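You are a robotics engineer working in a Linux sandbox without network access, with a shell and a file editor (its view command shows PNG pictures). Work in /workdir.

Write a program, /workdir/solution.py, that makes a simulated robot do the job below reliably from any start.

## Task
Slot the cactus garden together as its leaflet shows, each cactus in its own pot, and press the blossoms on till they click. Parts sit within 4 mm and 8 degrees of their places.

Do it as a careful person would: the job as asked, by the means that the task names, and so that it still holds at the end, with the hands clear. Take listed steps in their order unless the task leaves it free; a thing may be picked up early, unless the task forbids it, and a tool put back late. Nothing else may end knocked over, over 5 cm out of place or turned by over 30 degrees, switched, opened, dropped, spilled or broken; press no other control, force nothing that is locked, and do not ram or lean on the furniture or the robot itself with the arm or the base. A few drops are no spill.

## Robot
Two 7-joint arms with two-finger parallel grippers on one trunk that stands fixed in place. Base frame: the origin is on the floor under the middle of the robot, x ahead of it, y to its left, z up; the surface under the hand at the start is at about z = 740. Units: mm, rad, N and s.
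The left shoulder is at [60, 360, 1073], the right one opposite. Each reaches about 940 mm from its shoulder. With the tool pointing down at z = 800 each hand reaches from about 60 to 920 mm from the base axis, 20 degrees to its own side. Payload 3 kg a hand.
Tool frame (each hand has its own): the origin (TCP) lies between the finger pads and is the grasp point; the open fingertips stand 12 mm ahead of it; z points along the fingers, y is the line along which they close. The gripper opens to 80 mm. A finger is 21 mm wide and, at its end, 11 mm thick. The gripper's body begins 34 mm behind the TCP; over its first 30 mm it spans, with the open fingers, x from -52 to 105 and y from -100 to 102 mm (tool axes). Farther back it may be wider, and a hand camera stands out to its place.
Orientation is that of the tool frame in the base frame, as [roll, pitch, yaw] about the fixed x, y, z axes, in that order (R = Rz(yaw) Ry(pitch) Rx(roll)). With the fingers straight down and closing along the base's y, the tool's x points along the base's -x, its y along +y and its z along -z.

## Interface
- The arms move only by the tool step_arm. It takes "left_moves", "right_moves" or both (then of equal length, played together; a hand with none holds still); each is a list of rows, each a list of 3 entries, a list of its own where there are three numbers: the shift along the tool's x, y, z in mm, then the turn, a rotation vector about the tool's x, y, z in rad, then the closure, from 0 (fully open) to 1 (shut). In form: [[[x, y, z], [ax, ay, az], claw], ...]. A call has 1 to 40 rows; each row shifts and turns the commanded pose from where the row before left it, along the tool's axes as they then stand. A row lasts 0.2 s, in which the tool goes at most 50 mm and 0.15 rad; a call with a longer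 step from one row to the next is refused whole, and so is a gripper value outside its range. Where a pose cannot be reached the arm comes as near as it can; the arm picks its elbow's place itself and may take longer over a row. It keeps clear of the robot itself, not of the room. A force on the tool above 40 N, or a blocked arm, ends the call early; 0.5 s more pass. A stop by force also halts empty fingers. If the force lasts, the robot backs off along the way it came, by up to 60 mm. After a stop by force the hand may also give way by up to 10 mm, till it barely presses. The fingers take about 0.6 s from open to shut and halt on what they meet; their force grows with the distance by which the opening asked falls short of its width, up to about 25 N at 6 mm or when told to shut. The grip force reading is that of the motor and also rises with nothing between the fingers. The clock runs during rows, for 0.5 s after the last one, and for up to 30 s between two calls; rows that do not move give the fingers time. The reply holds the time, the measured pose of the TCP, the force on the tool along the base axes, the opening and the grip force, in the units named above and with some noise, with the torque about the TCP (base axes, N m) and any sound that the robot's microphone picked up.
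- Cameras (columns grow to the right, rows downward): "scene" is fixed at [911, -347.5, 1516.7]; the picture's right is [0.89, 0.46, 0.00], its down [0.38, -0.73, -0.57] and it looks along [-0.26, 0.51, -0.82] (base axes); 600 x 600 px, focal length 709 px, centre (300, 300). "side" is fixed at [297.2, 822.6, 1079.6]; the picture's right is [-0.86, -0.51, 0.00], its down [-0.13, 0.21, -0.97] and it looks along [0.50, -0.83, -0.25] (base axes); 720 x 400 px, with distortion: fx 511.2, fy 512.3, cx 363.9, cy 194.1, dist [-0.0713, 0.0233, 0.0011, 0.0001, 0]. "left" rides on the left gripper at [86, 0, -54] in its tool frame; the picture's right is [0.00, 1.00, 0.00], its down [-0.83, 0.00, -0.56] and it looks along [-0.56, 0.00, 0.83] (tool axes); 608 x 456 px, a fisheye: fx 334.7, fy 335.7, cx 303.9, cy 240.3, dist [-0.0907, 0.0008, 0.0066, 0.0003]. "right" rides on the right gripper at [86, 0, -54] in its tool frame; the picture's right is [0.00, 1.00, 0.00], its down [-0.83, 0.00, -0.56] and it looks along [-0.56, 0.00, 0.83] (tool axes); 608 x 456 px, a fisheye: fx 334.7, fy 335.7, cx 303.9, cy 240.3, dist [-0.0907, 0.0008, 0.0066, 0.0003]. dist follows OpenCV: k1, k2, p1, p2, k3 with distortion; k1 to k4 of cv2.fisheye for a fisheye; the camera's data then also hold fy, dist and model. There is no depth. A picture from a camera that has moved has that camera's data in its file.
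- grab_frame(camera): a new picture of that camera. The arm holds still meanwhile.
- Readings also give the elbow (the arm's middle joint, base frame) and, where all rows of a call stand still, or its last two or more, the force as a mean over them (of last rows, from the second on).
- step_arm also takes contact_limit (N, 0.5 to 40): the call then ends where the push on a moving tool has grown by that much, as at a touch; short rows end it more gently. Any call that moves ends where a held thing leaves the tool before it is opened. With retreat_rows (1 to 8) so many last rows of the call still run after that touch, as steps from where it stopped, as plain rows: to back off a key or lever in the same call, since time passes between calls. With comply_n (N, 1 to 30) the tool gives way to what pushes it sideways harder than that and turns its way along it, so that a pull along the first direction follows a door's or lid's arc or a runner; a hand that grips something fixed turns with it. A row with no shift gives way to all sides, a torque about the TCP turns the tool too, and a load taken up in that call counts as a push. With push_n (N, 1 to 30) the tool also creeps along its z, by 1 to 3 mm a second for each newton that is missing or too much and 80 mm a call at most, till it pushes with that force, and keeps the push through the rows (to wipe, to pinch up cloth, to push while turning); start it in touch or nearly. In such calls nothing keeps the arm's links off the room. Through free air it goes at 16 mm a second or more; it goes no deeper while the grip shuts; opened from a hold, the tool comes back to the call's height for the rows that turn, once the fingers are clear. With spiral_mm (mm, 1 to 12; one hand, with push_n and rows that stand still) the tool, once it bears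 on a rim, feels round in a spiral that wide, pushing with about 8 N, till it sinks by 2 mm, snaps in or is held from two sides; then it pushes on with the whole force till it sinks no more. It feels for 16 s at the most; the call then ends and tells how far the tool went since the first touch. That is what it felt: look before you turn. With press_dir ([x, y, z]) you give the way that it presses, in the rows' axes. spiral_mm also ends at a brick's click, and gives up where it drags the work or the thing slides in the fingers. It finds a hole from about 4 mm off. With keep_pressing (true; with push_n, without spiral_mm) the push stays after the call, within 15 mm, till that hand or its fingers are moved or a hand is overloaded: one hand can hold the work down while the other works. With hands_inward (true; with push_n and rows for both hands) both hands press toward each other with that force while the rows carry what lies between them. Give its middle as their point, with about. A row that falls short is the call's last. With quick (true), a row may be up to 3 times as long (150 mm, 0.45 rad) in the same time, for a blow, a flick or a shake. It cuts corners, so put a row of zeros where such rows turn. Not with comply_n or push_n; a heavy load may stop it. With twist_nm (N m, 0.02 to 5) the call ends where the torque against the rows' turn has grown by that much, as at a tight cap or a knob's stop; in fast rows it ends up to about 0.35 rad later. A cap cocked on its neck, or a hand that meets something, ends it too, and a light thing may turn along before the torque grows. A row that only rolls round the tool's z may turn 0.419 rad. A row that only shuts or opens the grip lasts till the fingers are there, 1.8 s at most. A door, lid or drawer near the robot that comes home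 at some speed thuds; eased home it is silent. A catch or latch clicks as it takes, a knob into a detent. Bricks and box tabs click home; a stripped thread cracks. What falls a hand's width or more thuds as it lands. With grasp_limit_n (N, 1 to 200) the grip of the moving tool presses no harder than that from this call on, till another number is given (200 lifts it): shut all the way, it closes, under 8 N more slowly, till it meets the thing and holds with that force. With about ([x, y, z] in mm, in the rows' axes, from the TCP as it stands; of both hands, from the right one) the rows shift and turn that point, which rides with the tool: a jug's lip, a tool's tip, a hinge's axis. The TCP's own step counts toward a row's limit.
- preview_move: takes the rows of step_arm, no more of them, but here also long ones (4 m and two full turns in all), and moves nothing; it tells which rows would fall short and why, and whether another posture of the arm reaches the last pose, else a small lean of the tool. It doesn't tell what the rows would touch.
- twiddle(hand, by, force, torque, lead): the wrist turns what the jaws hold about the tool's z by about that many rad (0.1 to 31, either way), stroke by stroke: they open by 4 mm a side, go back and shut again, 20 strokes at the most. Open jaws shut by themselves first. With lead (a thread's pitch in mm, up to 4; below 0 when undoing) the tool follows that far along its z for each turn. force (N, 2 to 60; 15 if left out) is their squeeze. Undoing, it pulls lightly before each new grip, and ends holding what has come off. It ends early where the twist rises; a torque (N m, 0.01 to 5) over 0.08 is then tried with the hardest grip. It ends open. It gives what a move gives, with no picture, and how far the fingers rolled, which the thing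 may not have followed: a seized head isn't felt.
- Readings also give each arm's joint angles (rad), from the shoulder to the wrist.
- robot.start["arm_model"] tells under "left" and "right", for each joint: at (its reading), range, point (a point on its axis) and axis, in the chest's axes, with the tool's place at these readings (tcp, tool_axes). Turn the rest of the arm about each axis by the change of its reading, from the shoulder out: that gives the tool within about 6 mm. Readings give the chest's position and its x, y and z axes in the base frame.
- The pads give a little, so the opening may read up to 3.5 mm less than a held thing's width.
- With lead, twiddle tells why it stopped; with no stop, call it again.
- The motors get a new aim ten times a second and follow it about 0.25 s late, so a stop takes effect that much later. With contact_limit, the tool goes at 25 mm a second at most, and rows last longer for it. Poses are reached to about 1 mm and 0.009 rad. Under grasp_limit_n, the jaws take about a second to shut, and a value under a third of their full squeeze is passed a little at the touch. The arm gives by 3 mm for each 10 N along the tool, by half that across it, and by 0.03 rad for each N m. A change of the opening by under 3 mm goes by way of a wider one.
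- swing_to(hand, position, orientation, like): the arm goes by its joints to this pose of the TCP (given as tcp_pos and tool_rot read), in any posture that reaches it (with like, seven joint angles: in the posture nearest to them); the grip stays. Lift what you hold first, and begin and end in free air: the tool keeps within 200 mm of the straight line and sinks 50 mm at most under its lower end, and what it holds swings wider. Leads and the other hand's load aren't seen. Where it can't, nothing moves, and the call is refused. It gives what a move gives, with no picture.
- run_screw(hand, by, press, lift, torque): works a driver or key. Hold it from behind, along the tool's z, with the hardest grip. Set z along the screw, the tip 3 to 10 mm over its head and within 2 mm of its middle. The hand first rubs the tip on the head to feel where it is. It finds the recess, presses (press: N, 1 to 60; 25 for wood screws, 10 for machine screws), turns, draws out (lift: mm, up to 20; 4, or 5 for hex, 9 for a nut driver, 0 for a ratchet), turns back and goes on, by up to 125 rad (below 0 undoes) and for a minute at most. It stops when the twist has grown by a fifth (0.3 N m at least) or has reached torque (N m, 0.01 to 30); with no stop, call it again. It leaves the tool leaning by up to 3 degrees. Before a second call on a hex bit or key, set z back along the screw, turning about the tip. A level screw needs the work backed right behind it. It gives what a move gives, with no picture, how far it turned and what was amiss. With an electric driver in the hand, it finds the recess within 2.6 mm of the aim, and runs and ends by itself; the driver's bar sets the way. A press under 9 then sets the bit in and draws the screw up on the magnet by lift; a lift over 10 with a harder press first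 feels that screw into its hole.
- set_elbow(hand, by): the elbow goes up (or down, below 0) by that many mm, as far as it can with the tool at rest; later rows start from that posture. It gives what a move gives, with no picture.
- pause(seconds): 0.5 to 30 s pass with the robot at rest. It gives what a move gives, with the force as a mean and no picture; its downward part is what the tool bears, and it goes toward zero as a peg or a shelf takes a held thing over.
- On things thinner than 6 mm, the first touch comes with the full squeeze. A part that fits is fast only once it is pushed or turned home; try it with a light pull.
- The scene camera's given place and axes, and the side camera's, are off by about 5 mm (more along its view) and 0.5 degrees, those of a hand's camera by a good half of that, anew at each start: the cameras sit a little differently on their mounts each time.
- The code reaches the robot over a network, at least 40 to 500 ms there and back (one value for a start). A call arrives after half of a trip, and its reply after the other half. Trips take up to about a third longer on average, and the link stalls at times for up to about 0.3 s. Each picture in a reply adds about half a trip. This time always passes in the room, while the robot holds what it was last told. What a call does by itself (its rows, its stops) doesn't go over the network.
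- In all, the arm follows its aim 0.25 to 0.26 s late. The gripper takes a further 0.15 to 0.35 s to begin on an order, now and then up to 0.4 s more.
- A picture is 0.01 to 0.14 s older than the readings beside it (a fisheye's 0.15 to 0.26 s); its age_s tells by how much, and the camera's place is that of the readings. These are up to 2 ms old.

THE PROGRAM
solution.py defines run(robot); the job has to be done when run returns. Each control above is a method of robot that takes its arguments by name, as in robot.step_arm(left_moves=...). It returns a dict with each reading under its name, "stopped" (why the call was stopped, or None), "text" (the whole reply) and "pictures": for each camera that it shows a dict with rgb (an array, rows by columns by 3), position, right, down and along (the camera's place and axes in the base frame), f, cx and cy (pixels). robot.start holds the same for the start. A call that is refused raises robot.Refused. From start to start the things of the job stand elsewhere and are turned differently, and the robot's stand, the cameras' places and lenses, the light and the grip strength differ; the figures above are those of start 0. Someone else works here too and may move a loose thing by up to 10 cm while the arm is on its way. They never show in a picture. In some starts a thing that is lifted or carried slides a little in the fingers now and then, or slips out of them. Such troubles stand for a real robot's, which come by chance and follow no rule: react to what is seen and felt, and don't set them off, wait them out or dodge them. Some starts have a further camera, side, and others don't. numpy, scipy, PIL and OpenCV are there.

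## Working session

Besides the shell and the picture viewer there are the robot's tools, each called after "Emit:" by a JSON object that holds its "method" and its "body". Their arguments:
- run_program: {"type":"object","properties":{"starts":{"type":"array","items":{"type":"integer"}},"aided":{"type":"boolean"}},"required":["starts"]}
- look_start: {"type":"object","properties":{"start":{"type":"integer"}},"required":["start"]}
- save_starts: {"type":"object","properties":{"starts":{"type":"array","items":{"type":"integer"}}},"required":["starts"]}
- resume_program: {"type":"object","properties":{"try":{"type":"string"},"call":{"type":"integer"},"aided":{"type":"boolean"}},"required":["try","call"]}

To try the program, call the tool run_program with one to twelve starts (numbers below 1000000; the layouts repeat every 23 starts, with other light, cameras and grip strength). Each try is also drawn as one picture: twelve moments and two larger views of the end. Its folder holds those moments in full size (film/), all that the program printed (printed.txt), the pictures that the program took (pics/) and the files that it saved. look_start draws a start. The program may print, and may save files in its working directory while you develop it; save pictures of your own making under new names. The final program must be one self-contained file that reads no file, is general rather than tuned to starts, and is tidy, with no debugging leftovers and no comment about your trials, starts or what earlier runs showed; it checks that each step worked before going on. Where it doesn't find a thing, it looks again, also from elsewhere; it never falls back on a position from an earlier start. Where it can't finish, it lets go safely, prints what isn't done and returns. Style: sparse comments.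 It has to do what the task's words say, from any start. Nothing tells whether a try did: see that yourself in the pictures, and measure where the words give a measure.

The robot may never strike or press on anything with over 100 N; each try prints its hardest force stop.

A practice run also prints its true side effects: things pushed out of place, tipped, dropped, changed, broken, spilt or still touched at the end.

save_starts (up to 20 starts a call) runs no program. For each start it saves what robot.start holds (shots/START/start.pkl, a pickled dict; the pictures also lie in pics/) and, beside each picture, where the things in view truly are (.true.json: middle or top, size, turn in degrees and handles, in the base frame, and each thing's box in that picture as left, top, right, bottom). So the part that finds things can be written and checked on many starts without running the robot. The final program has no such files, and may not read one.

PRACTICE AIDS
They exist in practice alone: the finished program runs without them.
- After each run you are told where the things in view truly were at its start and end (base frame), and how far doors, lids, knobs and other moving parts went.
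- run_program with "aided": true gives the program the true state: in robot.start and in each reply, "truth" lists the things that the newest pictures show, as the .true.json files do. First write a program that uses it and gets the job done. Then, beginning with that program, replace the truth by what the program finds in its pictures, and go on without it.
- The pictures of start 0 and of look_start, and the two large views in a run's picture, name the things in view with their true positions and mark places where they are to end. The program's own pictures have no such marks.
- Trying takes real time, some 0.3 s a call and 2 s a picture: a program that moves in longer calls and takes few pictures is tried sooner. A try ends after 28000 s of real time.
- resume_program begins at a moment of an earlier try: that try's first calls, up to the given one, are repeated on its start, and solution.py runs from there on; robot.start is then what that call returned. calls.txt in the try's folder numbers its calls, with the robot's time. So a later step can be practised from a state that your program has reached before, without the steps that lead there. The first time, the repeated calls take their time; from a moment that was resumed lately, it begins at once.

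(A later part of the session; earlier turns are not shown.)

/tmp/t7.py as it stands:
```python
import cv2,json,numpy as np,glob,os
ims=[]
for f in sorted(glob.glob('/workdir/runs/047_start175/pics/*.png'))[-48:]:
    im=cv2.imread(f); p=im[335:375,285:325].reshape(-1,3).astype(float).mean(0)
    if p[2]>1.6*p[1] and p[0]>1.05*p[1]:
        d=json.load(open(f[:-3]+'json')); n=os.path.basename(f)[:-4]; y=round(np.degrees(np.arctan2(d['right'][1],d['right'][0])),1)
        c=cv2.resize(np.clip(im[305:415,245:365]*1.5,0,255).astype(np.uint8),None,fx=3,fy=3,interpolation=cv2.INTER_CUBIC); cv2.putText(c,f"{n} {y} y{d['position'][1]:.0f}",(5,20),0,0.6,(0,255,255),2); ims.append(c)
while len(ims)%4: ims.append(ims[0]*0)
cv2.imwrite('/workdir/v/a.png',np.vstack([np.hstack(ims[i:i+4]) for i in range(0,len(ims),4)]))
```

View /workdir/v/a.png

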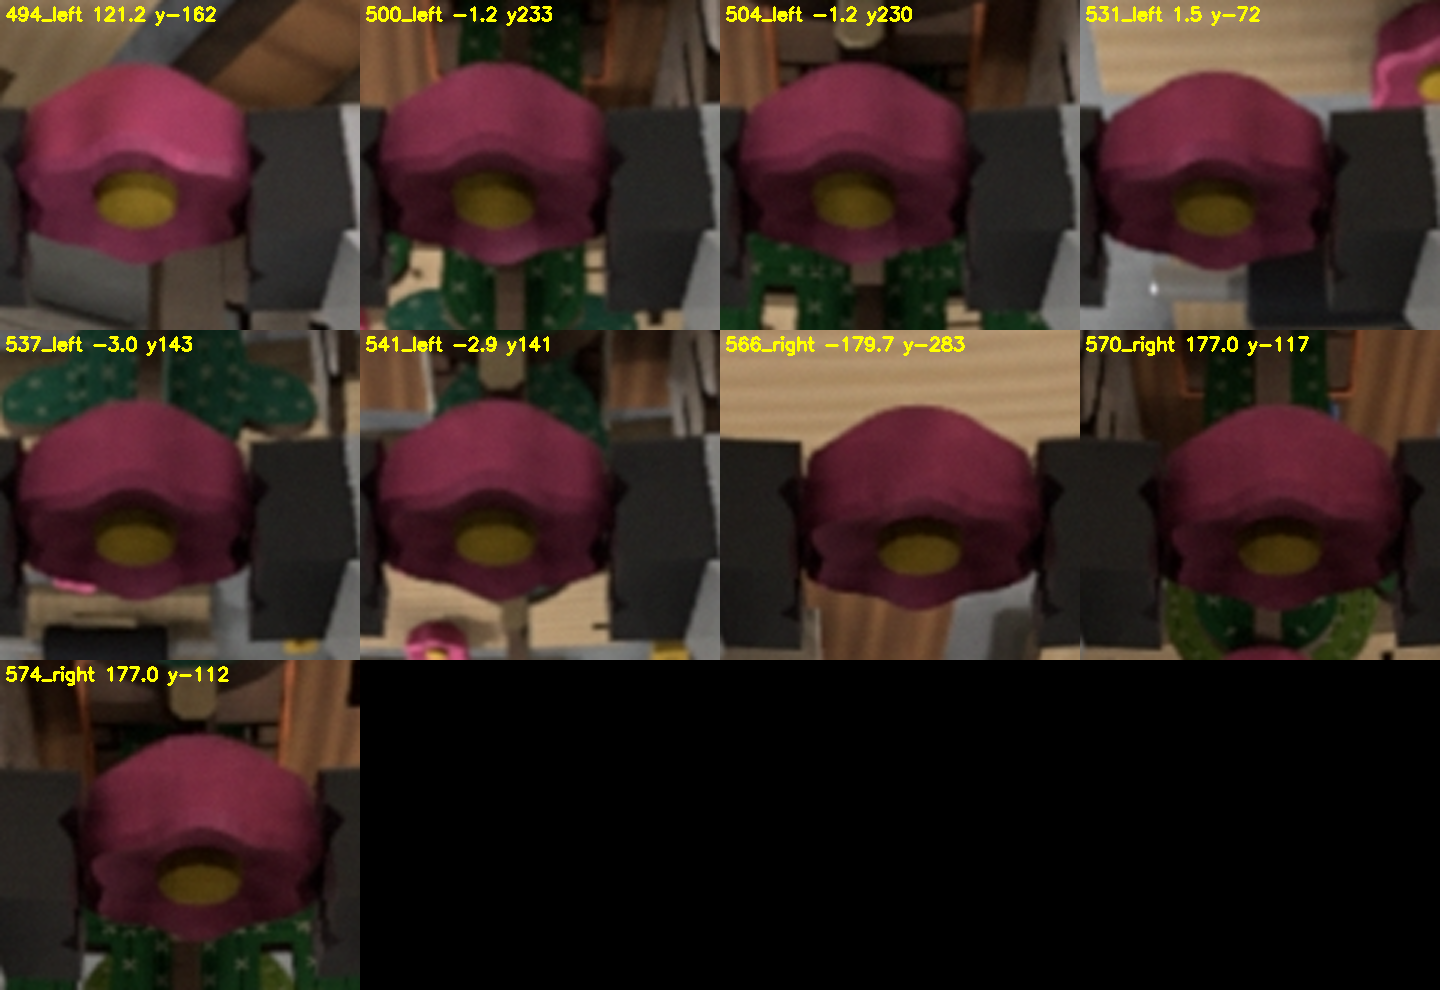

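Emit:
{"method": "run_program", "body": {"starts": [201,179,180,181,182,183]}}

```text
start 201: the program ran to its end; ended at 1317 s after 543 calls; force stops 0; side effects: none; picture: runs/048_start201/film.png
truly, at the start (base frame, mm): garden base middle [705.0, 85.0, 748.0], turned -90.0 degrees; picket fence middle [607.0, 47.0, 780.0], turned -91.0 degrees; yellow sign middle [618.0, 283.0, 768.0], turned -86.0 degrees; blue pot middle [811.0, 15.0, 756.0], turned -93.0 degrees; broad round cactus half middle [668.0, 286.0, 789.0], turned -86.0 degrees; pegged round cactus half middle [729.0, -128.0, 793.0], turned -4.0 degrees; orange pot middle [809.0, 181.0, 756.0], turned -93.0 degrees; broad tall cactus half middle [798.0, 296.0, 801.0], turned -86.0 degrees; pegged tall cactus half middle [723.0, -210.0, 806.0], turned -4.0 degrees; cream pot middle [806.0, -64.0, 756.0], turned -82.0 degrees; broad paddle cactus half middle [733.0, 291.0, 793.0], turned -86.0 degrees; pegged paddle cactus half middle [726.0, -170.0, 796.0], turned -4.0 degrees; pink blossom middle [654.0, -125.0, 769.0], turned -4.0 degrees; pink blossom middle [648.0, -205.0, 769.0], turned -4.0 degrees; pink blossom middle [614.0, -162.0, 769.0], turned -4.0 degrees; slotted block middle [708.0, 289.0, 751.0], turned -86.0 degrees
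truly, at the end (base frame, mm): garden base middle [705.0, 85.0, 748.0], turned -90.0 degrees; picket fence middle [749.0, 86.0, 780.0], turned -90.0 degrees; yellow sign middle [661.0, 86.0, 762.0], turned -90.0 degrees; blue pot middle [706.0, 172.0, 766.0], turned -90.0 degrees; broad round cactus half middle [706.0, 172.0, 801.0], turned -90.0 degrees; pegged round cactus half middle [706.0, 173.0, 805.0], turned 180.0 degrees; orange pot middle [705.0, 85.0, 766.0], turned -89.0 degrees; broad tall cactus half middle [705.0, 85.0, 813.0], turned -89.0 degrees; pegged tall cactus half middle [704.0, 85.0, 818.0], turned -180.0 degrees; cream pot middle [705.0, -4.0, 766.0], turned 90.0 degrees; broad paddle cactus half middle [705.0, -4.0, 805.0], turned -90.0 degrees; pegged paddle cactus half middle [705.0, -4.0, 808.0], turned 0.0 degrees; pink blossom middle [706.0, 173.0, 853.0], turned -118.0 degrees; pink blossom middle [704.0, 85.0, 879.0], turned -119.0 degrees; pink blossom middle [705.0, -4.0, 859.0], turned 0.0 degrees; steel roller middle [655.0, -360.0, 761.0], turned -90.0 degrees
The cactus garden is complete.

start 179: the program ran to its end; ended at 1416 s after 630 calls; force stops 0; side effects: none; picture: runs/048_start179/film.png
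truly, at the start (base frame, mm): garden base middle [716.0, -4.0, 748.0], turned -91.0 degrees; picket fence middle [601.0, -12.0, 780.0], turned -85.0 degrees; yellow sign middle [583.0, 199.0, 768.0], turned -88.0 degrees; blue pot middle [812.0, -103.0, 756.0], turned -90.0 degrees; broad round cactus half middle [632.0, 201.0, 789.0], turned -88.0 degrees; pegged round cactus half middle [714.0, -208.0, 793.0], turned 6.0 degrees; orange pot middle [812.0, 73.0, 756.0], turned -90.0 degrees; broad tall cactus half middle [762.0, 206.0, 801.0], turned -88.0 degrees; pegged tall cactus half middle [723.0, -289.0, 806.0], turned 6.0 degrees; cream pot middle [812.0, -15.0, 756.0], turned -90.0 degrees; broad paddle cactus half middle [697.0, 203.0, 793.0], turned -88.0 degrees; pegged paddle cactus half middle [719.0, -250.0, 796.0], turned 6.0 degrees; pink blossom middle [640.0, -218.0, 769.0], turned 6.0 degrees; pink blossom middle [649.0, -298.0, 769.0], turned 6.0 degrees; pink blossom middle [607.0, -262.0, 769.0], turned 6.0 degrees; slotted block middle [669.0, -255.0, 753.0], turned -84.0 degrees
truly, at the end (base frame, mm): garden base middle [718.0, -4.0, 748.0], turned -91.0 degrees; picket fence middle [762.0, -5.0, 780.0], turned -91.0 degrees; yellow sign middle [673.0, -3.0, 762.0], turned 89.0 degrees; blue pot middle [719.0, 84.0, 766.0], turned 89.0 degrees; broad round cactus half middle [719.0, 85.0, 801.0], turned -91.0 degrees; pegged round cactus half middle [719.0, 84.0, 805.0], turned -1.0 degrees; orange pot middle [717.0, -4.0, 766.0], turned -91.0 degrees; broad tall cactus half middle [717.0, -5.0, 813.0], turned -91.0 degrees; pegged tall cactus half middle [717.0, -4.0, 818.0], turned 179.0 degrees; cream pot middle [716.0, -92.0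, 766.0], turned -91.0 degrees; broad paddle cactus half middle [716.0, -92.0, 805.0], turned -91.0 degrees; pegged paddle cactus half middle [716.0, -92.0, 808.0], turned -1.0 degrees; pink blossom middle [719.0, 84.0, 853.0], turned -60.0 degrees; pink blossom middle [716.0, -92.0, 859.0], turned 0.0 degrees; pink blossom middle [717.0, -4.0, 879.0], turned 180.0 degrees; steel roller middle [655.0, -460.0, 761.0], turned -90.0 degrees
Trying again: the cream pot has slipped out of the hand
The cactus garden is complete.

start 180: the program ran to its end; ended at 1394 s after 611 calls; force stops 0; side effects: none; picture: runs/048_start180/film.png
truly, at the start (base frame, mm): garden base middle [703.0, 61.0, 748.0], turned -92.0 degrees; picket fence middle [608.0, 85.0, 780.0], turned -90.0 degrees; yellow sign middle [610.0, 287.0, 768.0], turned -97.0 degrees; blue pot middle [830.0, -179.0, 756.0], turned -160.0 degrees; broad round cactus half middle [660.0, 281.0, 789.0], turned -97.0 degrees; pegged round cactus half middle [715.0, -128.0, 793.0], turned -2.0 degrees; orange pot middle [807.0, 179.0, 756.0], turned -86.0 degrees; broad tall cactus half middle [789.0, 266.0, 801.0], turned -97.0 degrees; pegged tall cactus half middle [711.0, -209.0, 806.0], turned -2.0 degrees; cream pot middle [806.0, 46.0, 756.0], turned -79.0 degrees; broad paddle cactus half middle [724.0, 273.0, 793.0], turned -97.0 degrees; pegged paddle cactus half middle [713.0, -170.0, 796.0], turned -2.0 degrees; pink blossom middle [640.0, -127.0, 769.0], turned -2.0 degrees; pink blossom middle [636.0, -207.0, 769.0], turned -2.0 degrees; pink blossom middle [601.0, -165.0, 769.0], turned -2.0 degrees; fence block middle [608.0, 85.0, 748.0], turned -90.0 degrees
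truly, at the end (base frame, mm): garden base middle [705.0, 61.0, 748.0], turned -92.0 degrees; picket fence middle [749.0, 59.0, 780.0], turned -92.0 degrees; yellow sign middle [661.0, 63.0, 762.0], turned 88.0 degrees; blue pot middle [707.0, 149.0, 766.0], turned -92.0 degrees; broad round cactus half middle [707.0, 149.0, 801.0], turned -92.0 degrees; pegged round cactus half middle [707.0, 150.0, 805.0], turned 178.0 degrees; orange pot middle [705.0, 60.0, 766.0], turned -91.0 degrees; broad tall cactus half middle [705.0, 60.0, 813.0], turned 89.0 degrees; pegged tall cactus half middle [705.0, 60.0, 818.0], turned 179.0 degrees; cream pot middle [701.0, -27.0, 766.0], turned 88.0 degrees; broad paddle cactus half middle [701.0, -27.0, 805.0], turned -92.0 degrees; pegged paddle cactus half middle [702.0, -27.0, 808.0], turned -2.0 degrees; pink blossom middle [707.0, 150.0, 853.0], turned -62.0 degrees; pink blossom middle [705.0, 60.0, 879.0], turned -2.0 degrees; pink blossom middle [702.0, -27.0, 859.0], turned -2.0 degrees; steel roller middle [655.0, -360.0, 761.0], turned -90.0 degrees
The cactus garden is complete.

start 181: the program ran to its end; ended at 1509 s after 642 calls; force stops 0; side effects: none; picture: runs/048_start181/film.png
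truly, at the start (base frame, mm): garden base middle [707.0, 11.0, 748.0], turned -90.0 degrees; picket fence middle [600.0, -2.0, 780.0], turned -92.0 degrees; yellow sign middle [617.0, 211.0, 768.0], turned -84.0 degrees; blue pot middle [809.0, -124.0, 756.0], turned -88.0 degrees; broad round cactus half middle [666.0, 216.0, 789.0], turned -84.0 degrees; pegged round cactus half middle [705.0, -199.0, 793.0], turned 0.0 degrees; orange pot middle [882.0, 237.0, 756.0], turned 175.0 degrees; broad tall cactus half middle [795.0, 228.0, 801.0], turned -84.0 degrees; pegged tall cactus half middle [706.0, -281.0, 806.0], turned 0.0 degrees; cream pot middle [808.0, -46.0, 756.0], turned -97.0 degrees; broad paddle cactus half middle [731.0, 222.0, 793.0], turned -84.0 degrees; pegged paddle cactus half middle [706.0, -241.0, 796.0], turned 0.0 degrees; pink blossom middle [630.0, -202.0, 769.0], turned 0.0 degrees; pink blossom middle [631.0, -282.0, 769.0], turned 0.0 degrees; pink blossom middle [594.0, -242.0, 769.0], turned 0.0 degrees; slotted block middle [656.0, -241.0, 753.0], turned -90.0 degrees
truly, at the end (base frame, mm): garden base middle [707.0, 11.0, 748.0], turned -90.0 degrees; picket fence middle [751.0, 11.0, 780.0], turned -90.0 degrees; yellow sign middle [663.0, 10.0, 762.0], turned -90.0 degrees; blue pot middle [707.0, 99.0, 766.0], turned -90.0 degrees; broad round cactus half middle [707.0, 100.0, 801.0], turned -90.0 degrees; pegged round cactus half middle [708.0, 99.0, 805.0], turned 0.0 degrees; orange pot middle [706.0, 11.0, 766.0], turned -90.0 degrees; broad tall cactus half middle [706.0, 11.0, 813.0], turned -90.0 degrees; pegged tall cactus half middle [705.0, 11.0, 818.0], turned 1.0 degrees; cream pot middle [707.0, -78.0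, 766.0], turned -90.0 degrees; broad paddle cactus half middle [707.0, -77.0, 805.0], turned -90.0 degrees; pegged paddle cactus half middle [707.0, -78.0, 808.0], turned 180.0 degrees; pink blossom middle [705.0, 11.0, 879.0], turned -119.0 degrees; pink blossom middle [708.0, 99.0, 853.0], turned -87.0 degrees; pink blossom middle [707.0, -77.0, 859.0], turned 0.0 degrees; steel roller middle [655.0, -460.0, 761.0], turned -90.0 degrees
Trying again: the right hand can't line up the pegged tall
The cactus garden is complete.

start 182: the program ran to its end; ended at 1379 s after 562 calls; force stops 0; side effects: none; picture: runs/048_start182/film.png
truly, at the start (base frame, mm): garden base middle [710.0, 106.0, 748.0], turned -92.0 degrees; picket fence middle [604.0, 92.0, 780.0], turned -92.0 degrees; yellow sign middle [610.0, 302.0, 768.0], turned -80.0 degrees; blue pot middle [812.0, -3.0, 756.0], turned -90.0 degrees; broad round cactus half middle [659.0, 311.0, 789.0], turned -80.0 degrees; pegged round cactus half middle [733.0, -111.0, 793.0], turned 6.0 degrees; orange pot middle [809.0, 188.0, 756.0], turned -89.0 degrees; broad tall cactus half middle [787.0, 334.0, 801.0], turned -80.0 degrees; pegged tall cactus half middle [741.0, -192.0, 806.0], turned 6.0 degrees; cream pot middle [812.0, 85.0, 756.0], turned -90.0 degrees; broad paddle cactus half middle [723.0, 322.0, 793.0], turned -80.0 degrees; pegged paddle cactus half middle [738.0, -153.0, 796.0], turned 6.0 degrees; pink blossom middle [659.0, -120.0, 769.0], turned 6.0 degrees; pink blossom middle [667.0, -199.0, 769.0], turned 6.0 degrees; pink blossom middle [626.0, -163.0, 769.0], turned 6.0 degrees; slotted block middle [688.0, -157.0, 753.0], turned -84.0 degrees
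truly, at the end (base frame, mm): garden base middle [710.0, 107.0, 748.0], turned -92.0 degrees; picket fence middle [754.0, 106.0, 780.0], turned -92.0 degrees; yellow sign middle [666.0, 108.0, 762.0], turned -93.0 degrees; blue pot middle [712.0, 194.0, 766.0], turned -92.0 degrees; broad round cactus half middle [712.0, 194.0, 801.0], turned -92.0 degrees; pegged round cactus half middle [713.0, 194.0, 805.0], turned 178.0 degrees; orange pot middle [710.0, 108.0, 766.0], turned -92.0 degrees; broad tall cactus half middle [710.0, 108.0, 813.0], turned -92.0 degrees; pegged tall cactus half middle [710.0, 108.0, 818.0], turned 178.0 degrees; cream pot middle [706.0, 20.0, 766.0], turned 88.0 degrees; broad paddle cactus half middle [706.0, 20.0, 805.0], turned -92.0 degrees; pegged paddle cactus half middle [706.0, 20.0, 808.0], turned -2.0 degrees; pink blossom middle [713.0, 194.0, 853.0], turned 117.0 degrees; pink blossom middle [706.0, 20.0, 859.0], turned -3.0 degrees; pink blossom middle [710.0, 108.0, 879.0], turned -2.0 degrees; steel roller middle [655.0, -360.0, 761.0], turned -90.0 degrees
The cactus garden is complete.

start 183: the program ran to its end; ended at 1322 s after 615 calls; force stops 0; side effects: none; picture: runs/048_start183/film.png
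truly, at the start (base frame, mm): garden base middle [708.0, 0.0, 748.0], turned -94.0 degrees; picket fence middle [593.0, -33.0, 780.0], turned -91.0 degrees; yellow sign middle [595.0, 231.0, 768.0], turned -87.0 degrees; blue pot middle [812.0, -103.0, 756.0], turned -90.0 degrees; broad round cactus half middle [644.0, 234.0, 789.0], turned -87.0 degrees; pegged round cactus half middle [723.0, -205.0, 793.0], turned 10.0 degrees; orange pot middle [865.0, 243.0, 756.0], turned 111.0 degrees; broad tall cactus half middle [774.0, 242.0, 801.0], turned -87.0 degrees; pegged tall cactus half middle [737.0, -285.0, 806.0], turned 10.0 degrees; cream pot middle [812.0, -15.0, 756.0], turned -90.0 degrees; broad paddle cactus half middle [709.0, 238.0, 793.0], turned -87.0 degrees; pegged paddle cactus half middle [731.0, -246.0, 796.0], turned 10.0 degrees; pink blossom middle [650.0, -219.0, 769.0], turned 10.0 degrees; pink blossom middle [664.0, -298.0, 769.0], turned 10.0 degrees; pink blossom middle [620.0, -265.0, 769.0], turned 10.0 degrees; slotted block middle [685.0, 237.0, 751.0], turned -87.0 degrees
truly, at the end (base frame, mm): garden base middle [708.0, 0.0, 748.0], turned -94.0 degrees; picket fence middle [752.0, -4.0, 780.0], turned -94.0 degrees; yellow sign middle [664.0, 3.0, 762.0], turned 86.0 degrees; blue pot middle [714.0, 87.0, 766.0], turned -94.0 degrees; broad round cactus half middle [714.0, 87.0, 801.0], turned -94.0 degrees; pegged round cactus half middle [714.0, 87.0, 805.0], turned 176.0 degrees; orange pot middle [707.0, -1.0, 766.0], turned -94.0 degrees; broad tall cactus half middle [707.0, -1.0, 813.0], turned -94.0 degrees; pegged tall cactus half middle [707.0, -1.0, 818.0], turned 176.0 degrees; cream pot middle [702.0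, -88.0, 766.0], turned 86.0 degrees; broad paddle cactus half middle [702.0, -88.0, 805.0], turned -94.0 degrees; pegged paddle cactus half middle [703.0, -88.0, 808.0], turned 176.0 degrees; pink blossom middle [714.0, 87.0, 853.0], turned 176.0 degrees; pink blossom middle [707.0, -1.0, 879.0], turned -5.0 degrees; pink blossom middle [703.0, -88.0, 859.0], turned -65.0 degrees; steel roller middle [655.0, -460.0, 761.0], turned -90.0 degrees
The cactus garden is complete.
```

```bash
cd /workdir; cmp solution.py bak/final_g.py && cmp solution.py runs/048_start183/solution.py && echo same; sed -i 's/047_start175/048_start181/' /tmp/t7.py; python3 /tmp/t7.py; grep -n "#" solution.py | cut -c1-130 | head -40
```

```text
same
13:# ---------------------------------------------------------------- poses (4 x 4, mm)
78:# ---------------------------------------------------------------- what the things look like
80:# log(R/G), log(B/G), least and greatest brightness against the table's
95:# half outlines (across, up) of the flat parts, from the middle of the foot
138:        self.edges = np.zeros((0, 15))  # point, tangent, normals and colours left and right, rounded
139:        self.skin = np.zeros((0, 8))    # point, normal, colour, weight
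315:# ---------------------------------------------------------------- finding things in pictures
344:        self.origin = self.aim = None  # where it was picked up, and where it's being taken
379:    FINE = 64  # steps to a grey level
643:            stiffness = 1 / (sigma ** 2 + (prior - step) ** 2 / 4)  # a prior that's far off counts less
692:# ---------------------------------------------------------------- the arms
696:SPARE = 10.0  # how much wider than a part the fingers open
753:        self.limits[0, 3] = 0.65  # the arm is nearly straight there
811:        self.shunned = []  # poses at which something went wrong
951:# ---------------------------------------------------------------- the workplace
1033:        self.blind = []  # camera places from which something was not to be seen
1228:    # target (back, out), azimuth (outward), elevation, distance
1342:# ---------------------------------------------------------------- the leaflet's steps
1344:# offsets to try at a slot, in sweeps because the joints stick, and at a hole
1352:BRINK = 20.0  # the least way from a part's middle to where the table may end
1512:    job.tolerance = (3.5, 15)  # its lean is hard to see, but at the right height the slot holds it upright
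1760:            return None  # it only has to wait for its pocket to be free
1795:# ---------------------------------------------------------------- keeping the things in view
2021:# ---------------------------------------------------------------- handling the parts
2032:            if from_afar and part.name == "fence" and part.carrier:  # one picket looks like the next
2073:        T = raised(T, -9 * flat)  # the fingertips feel for what a flat part lies on
```

View /workdir/v/a.png

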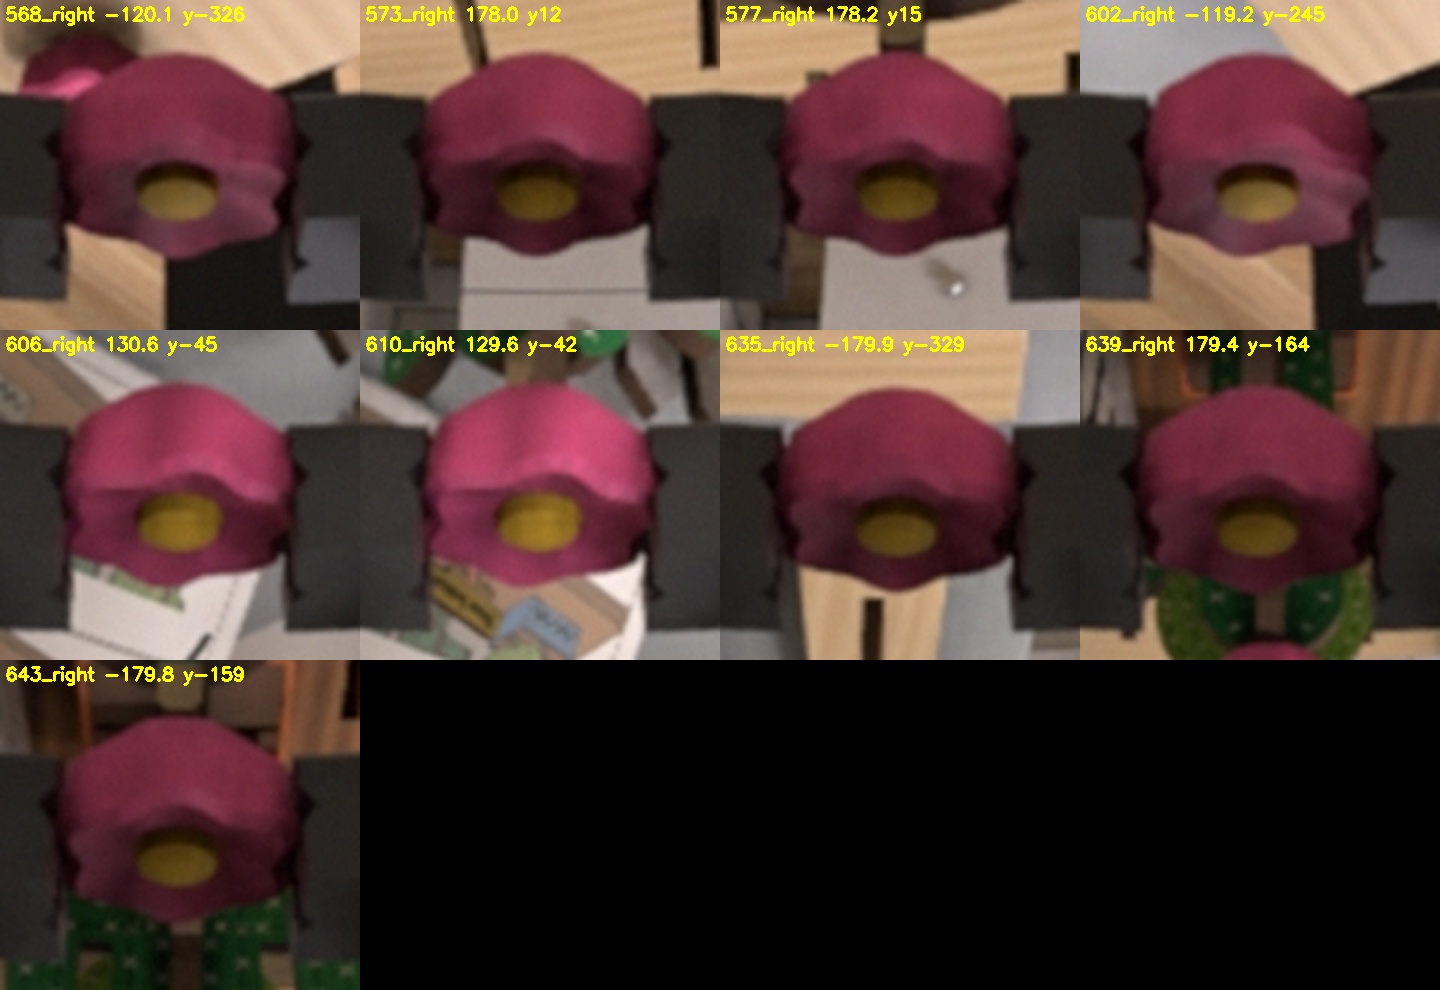

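View /workdir/runs/048_start181/film.png

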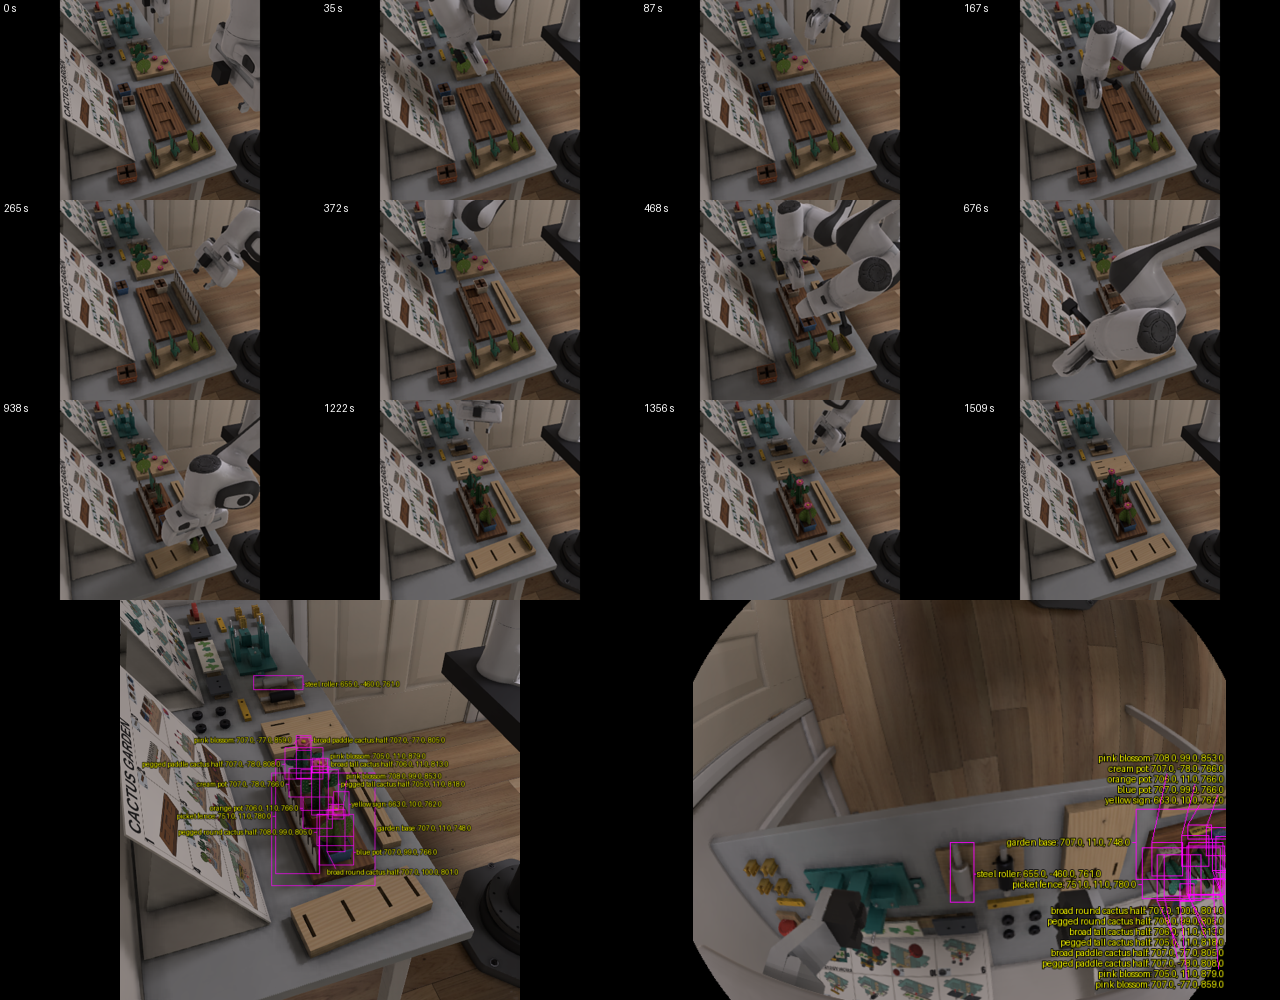

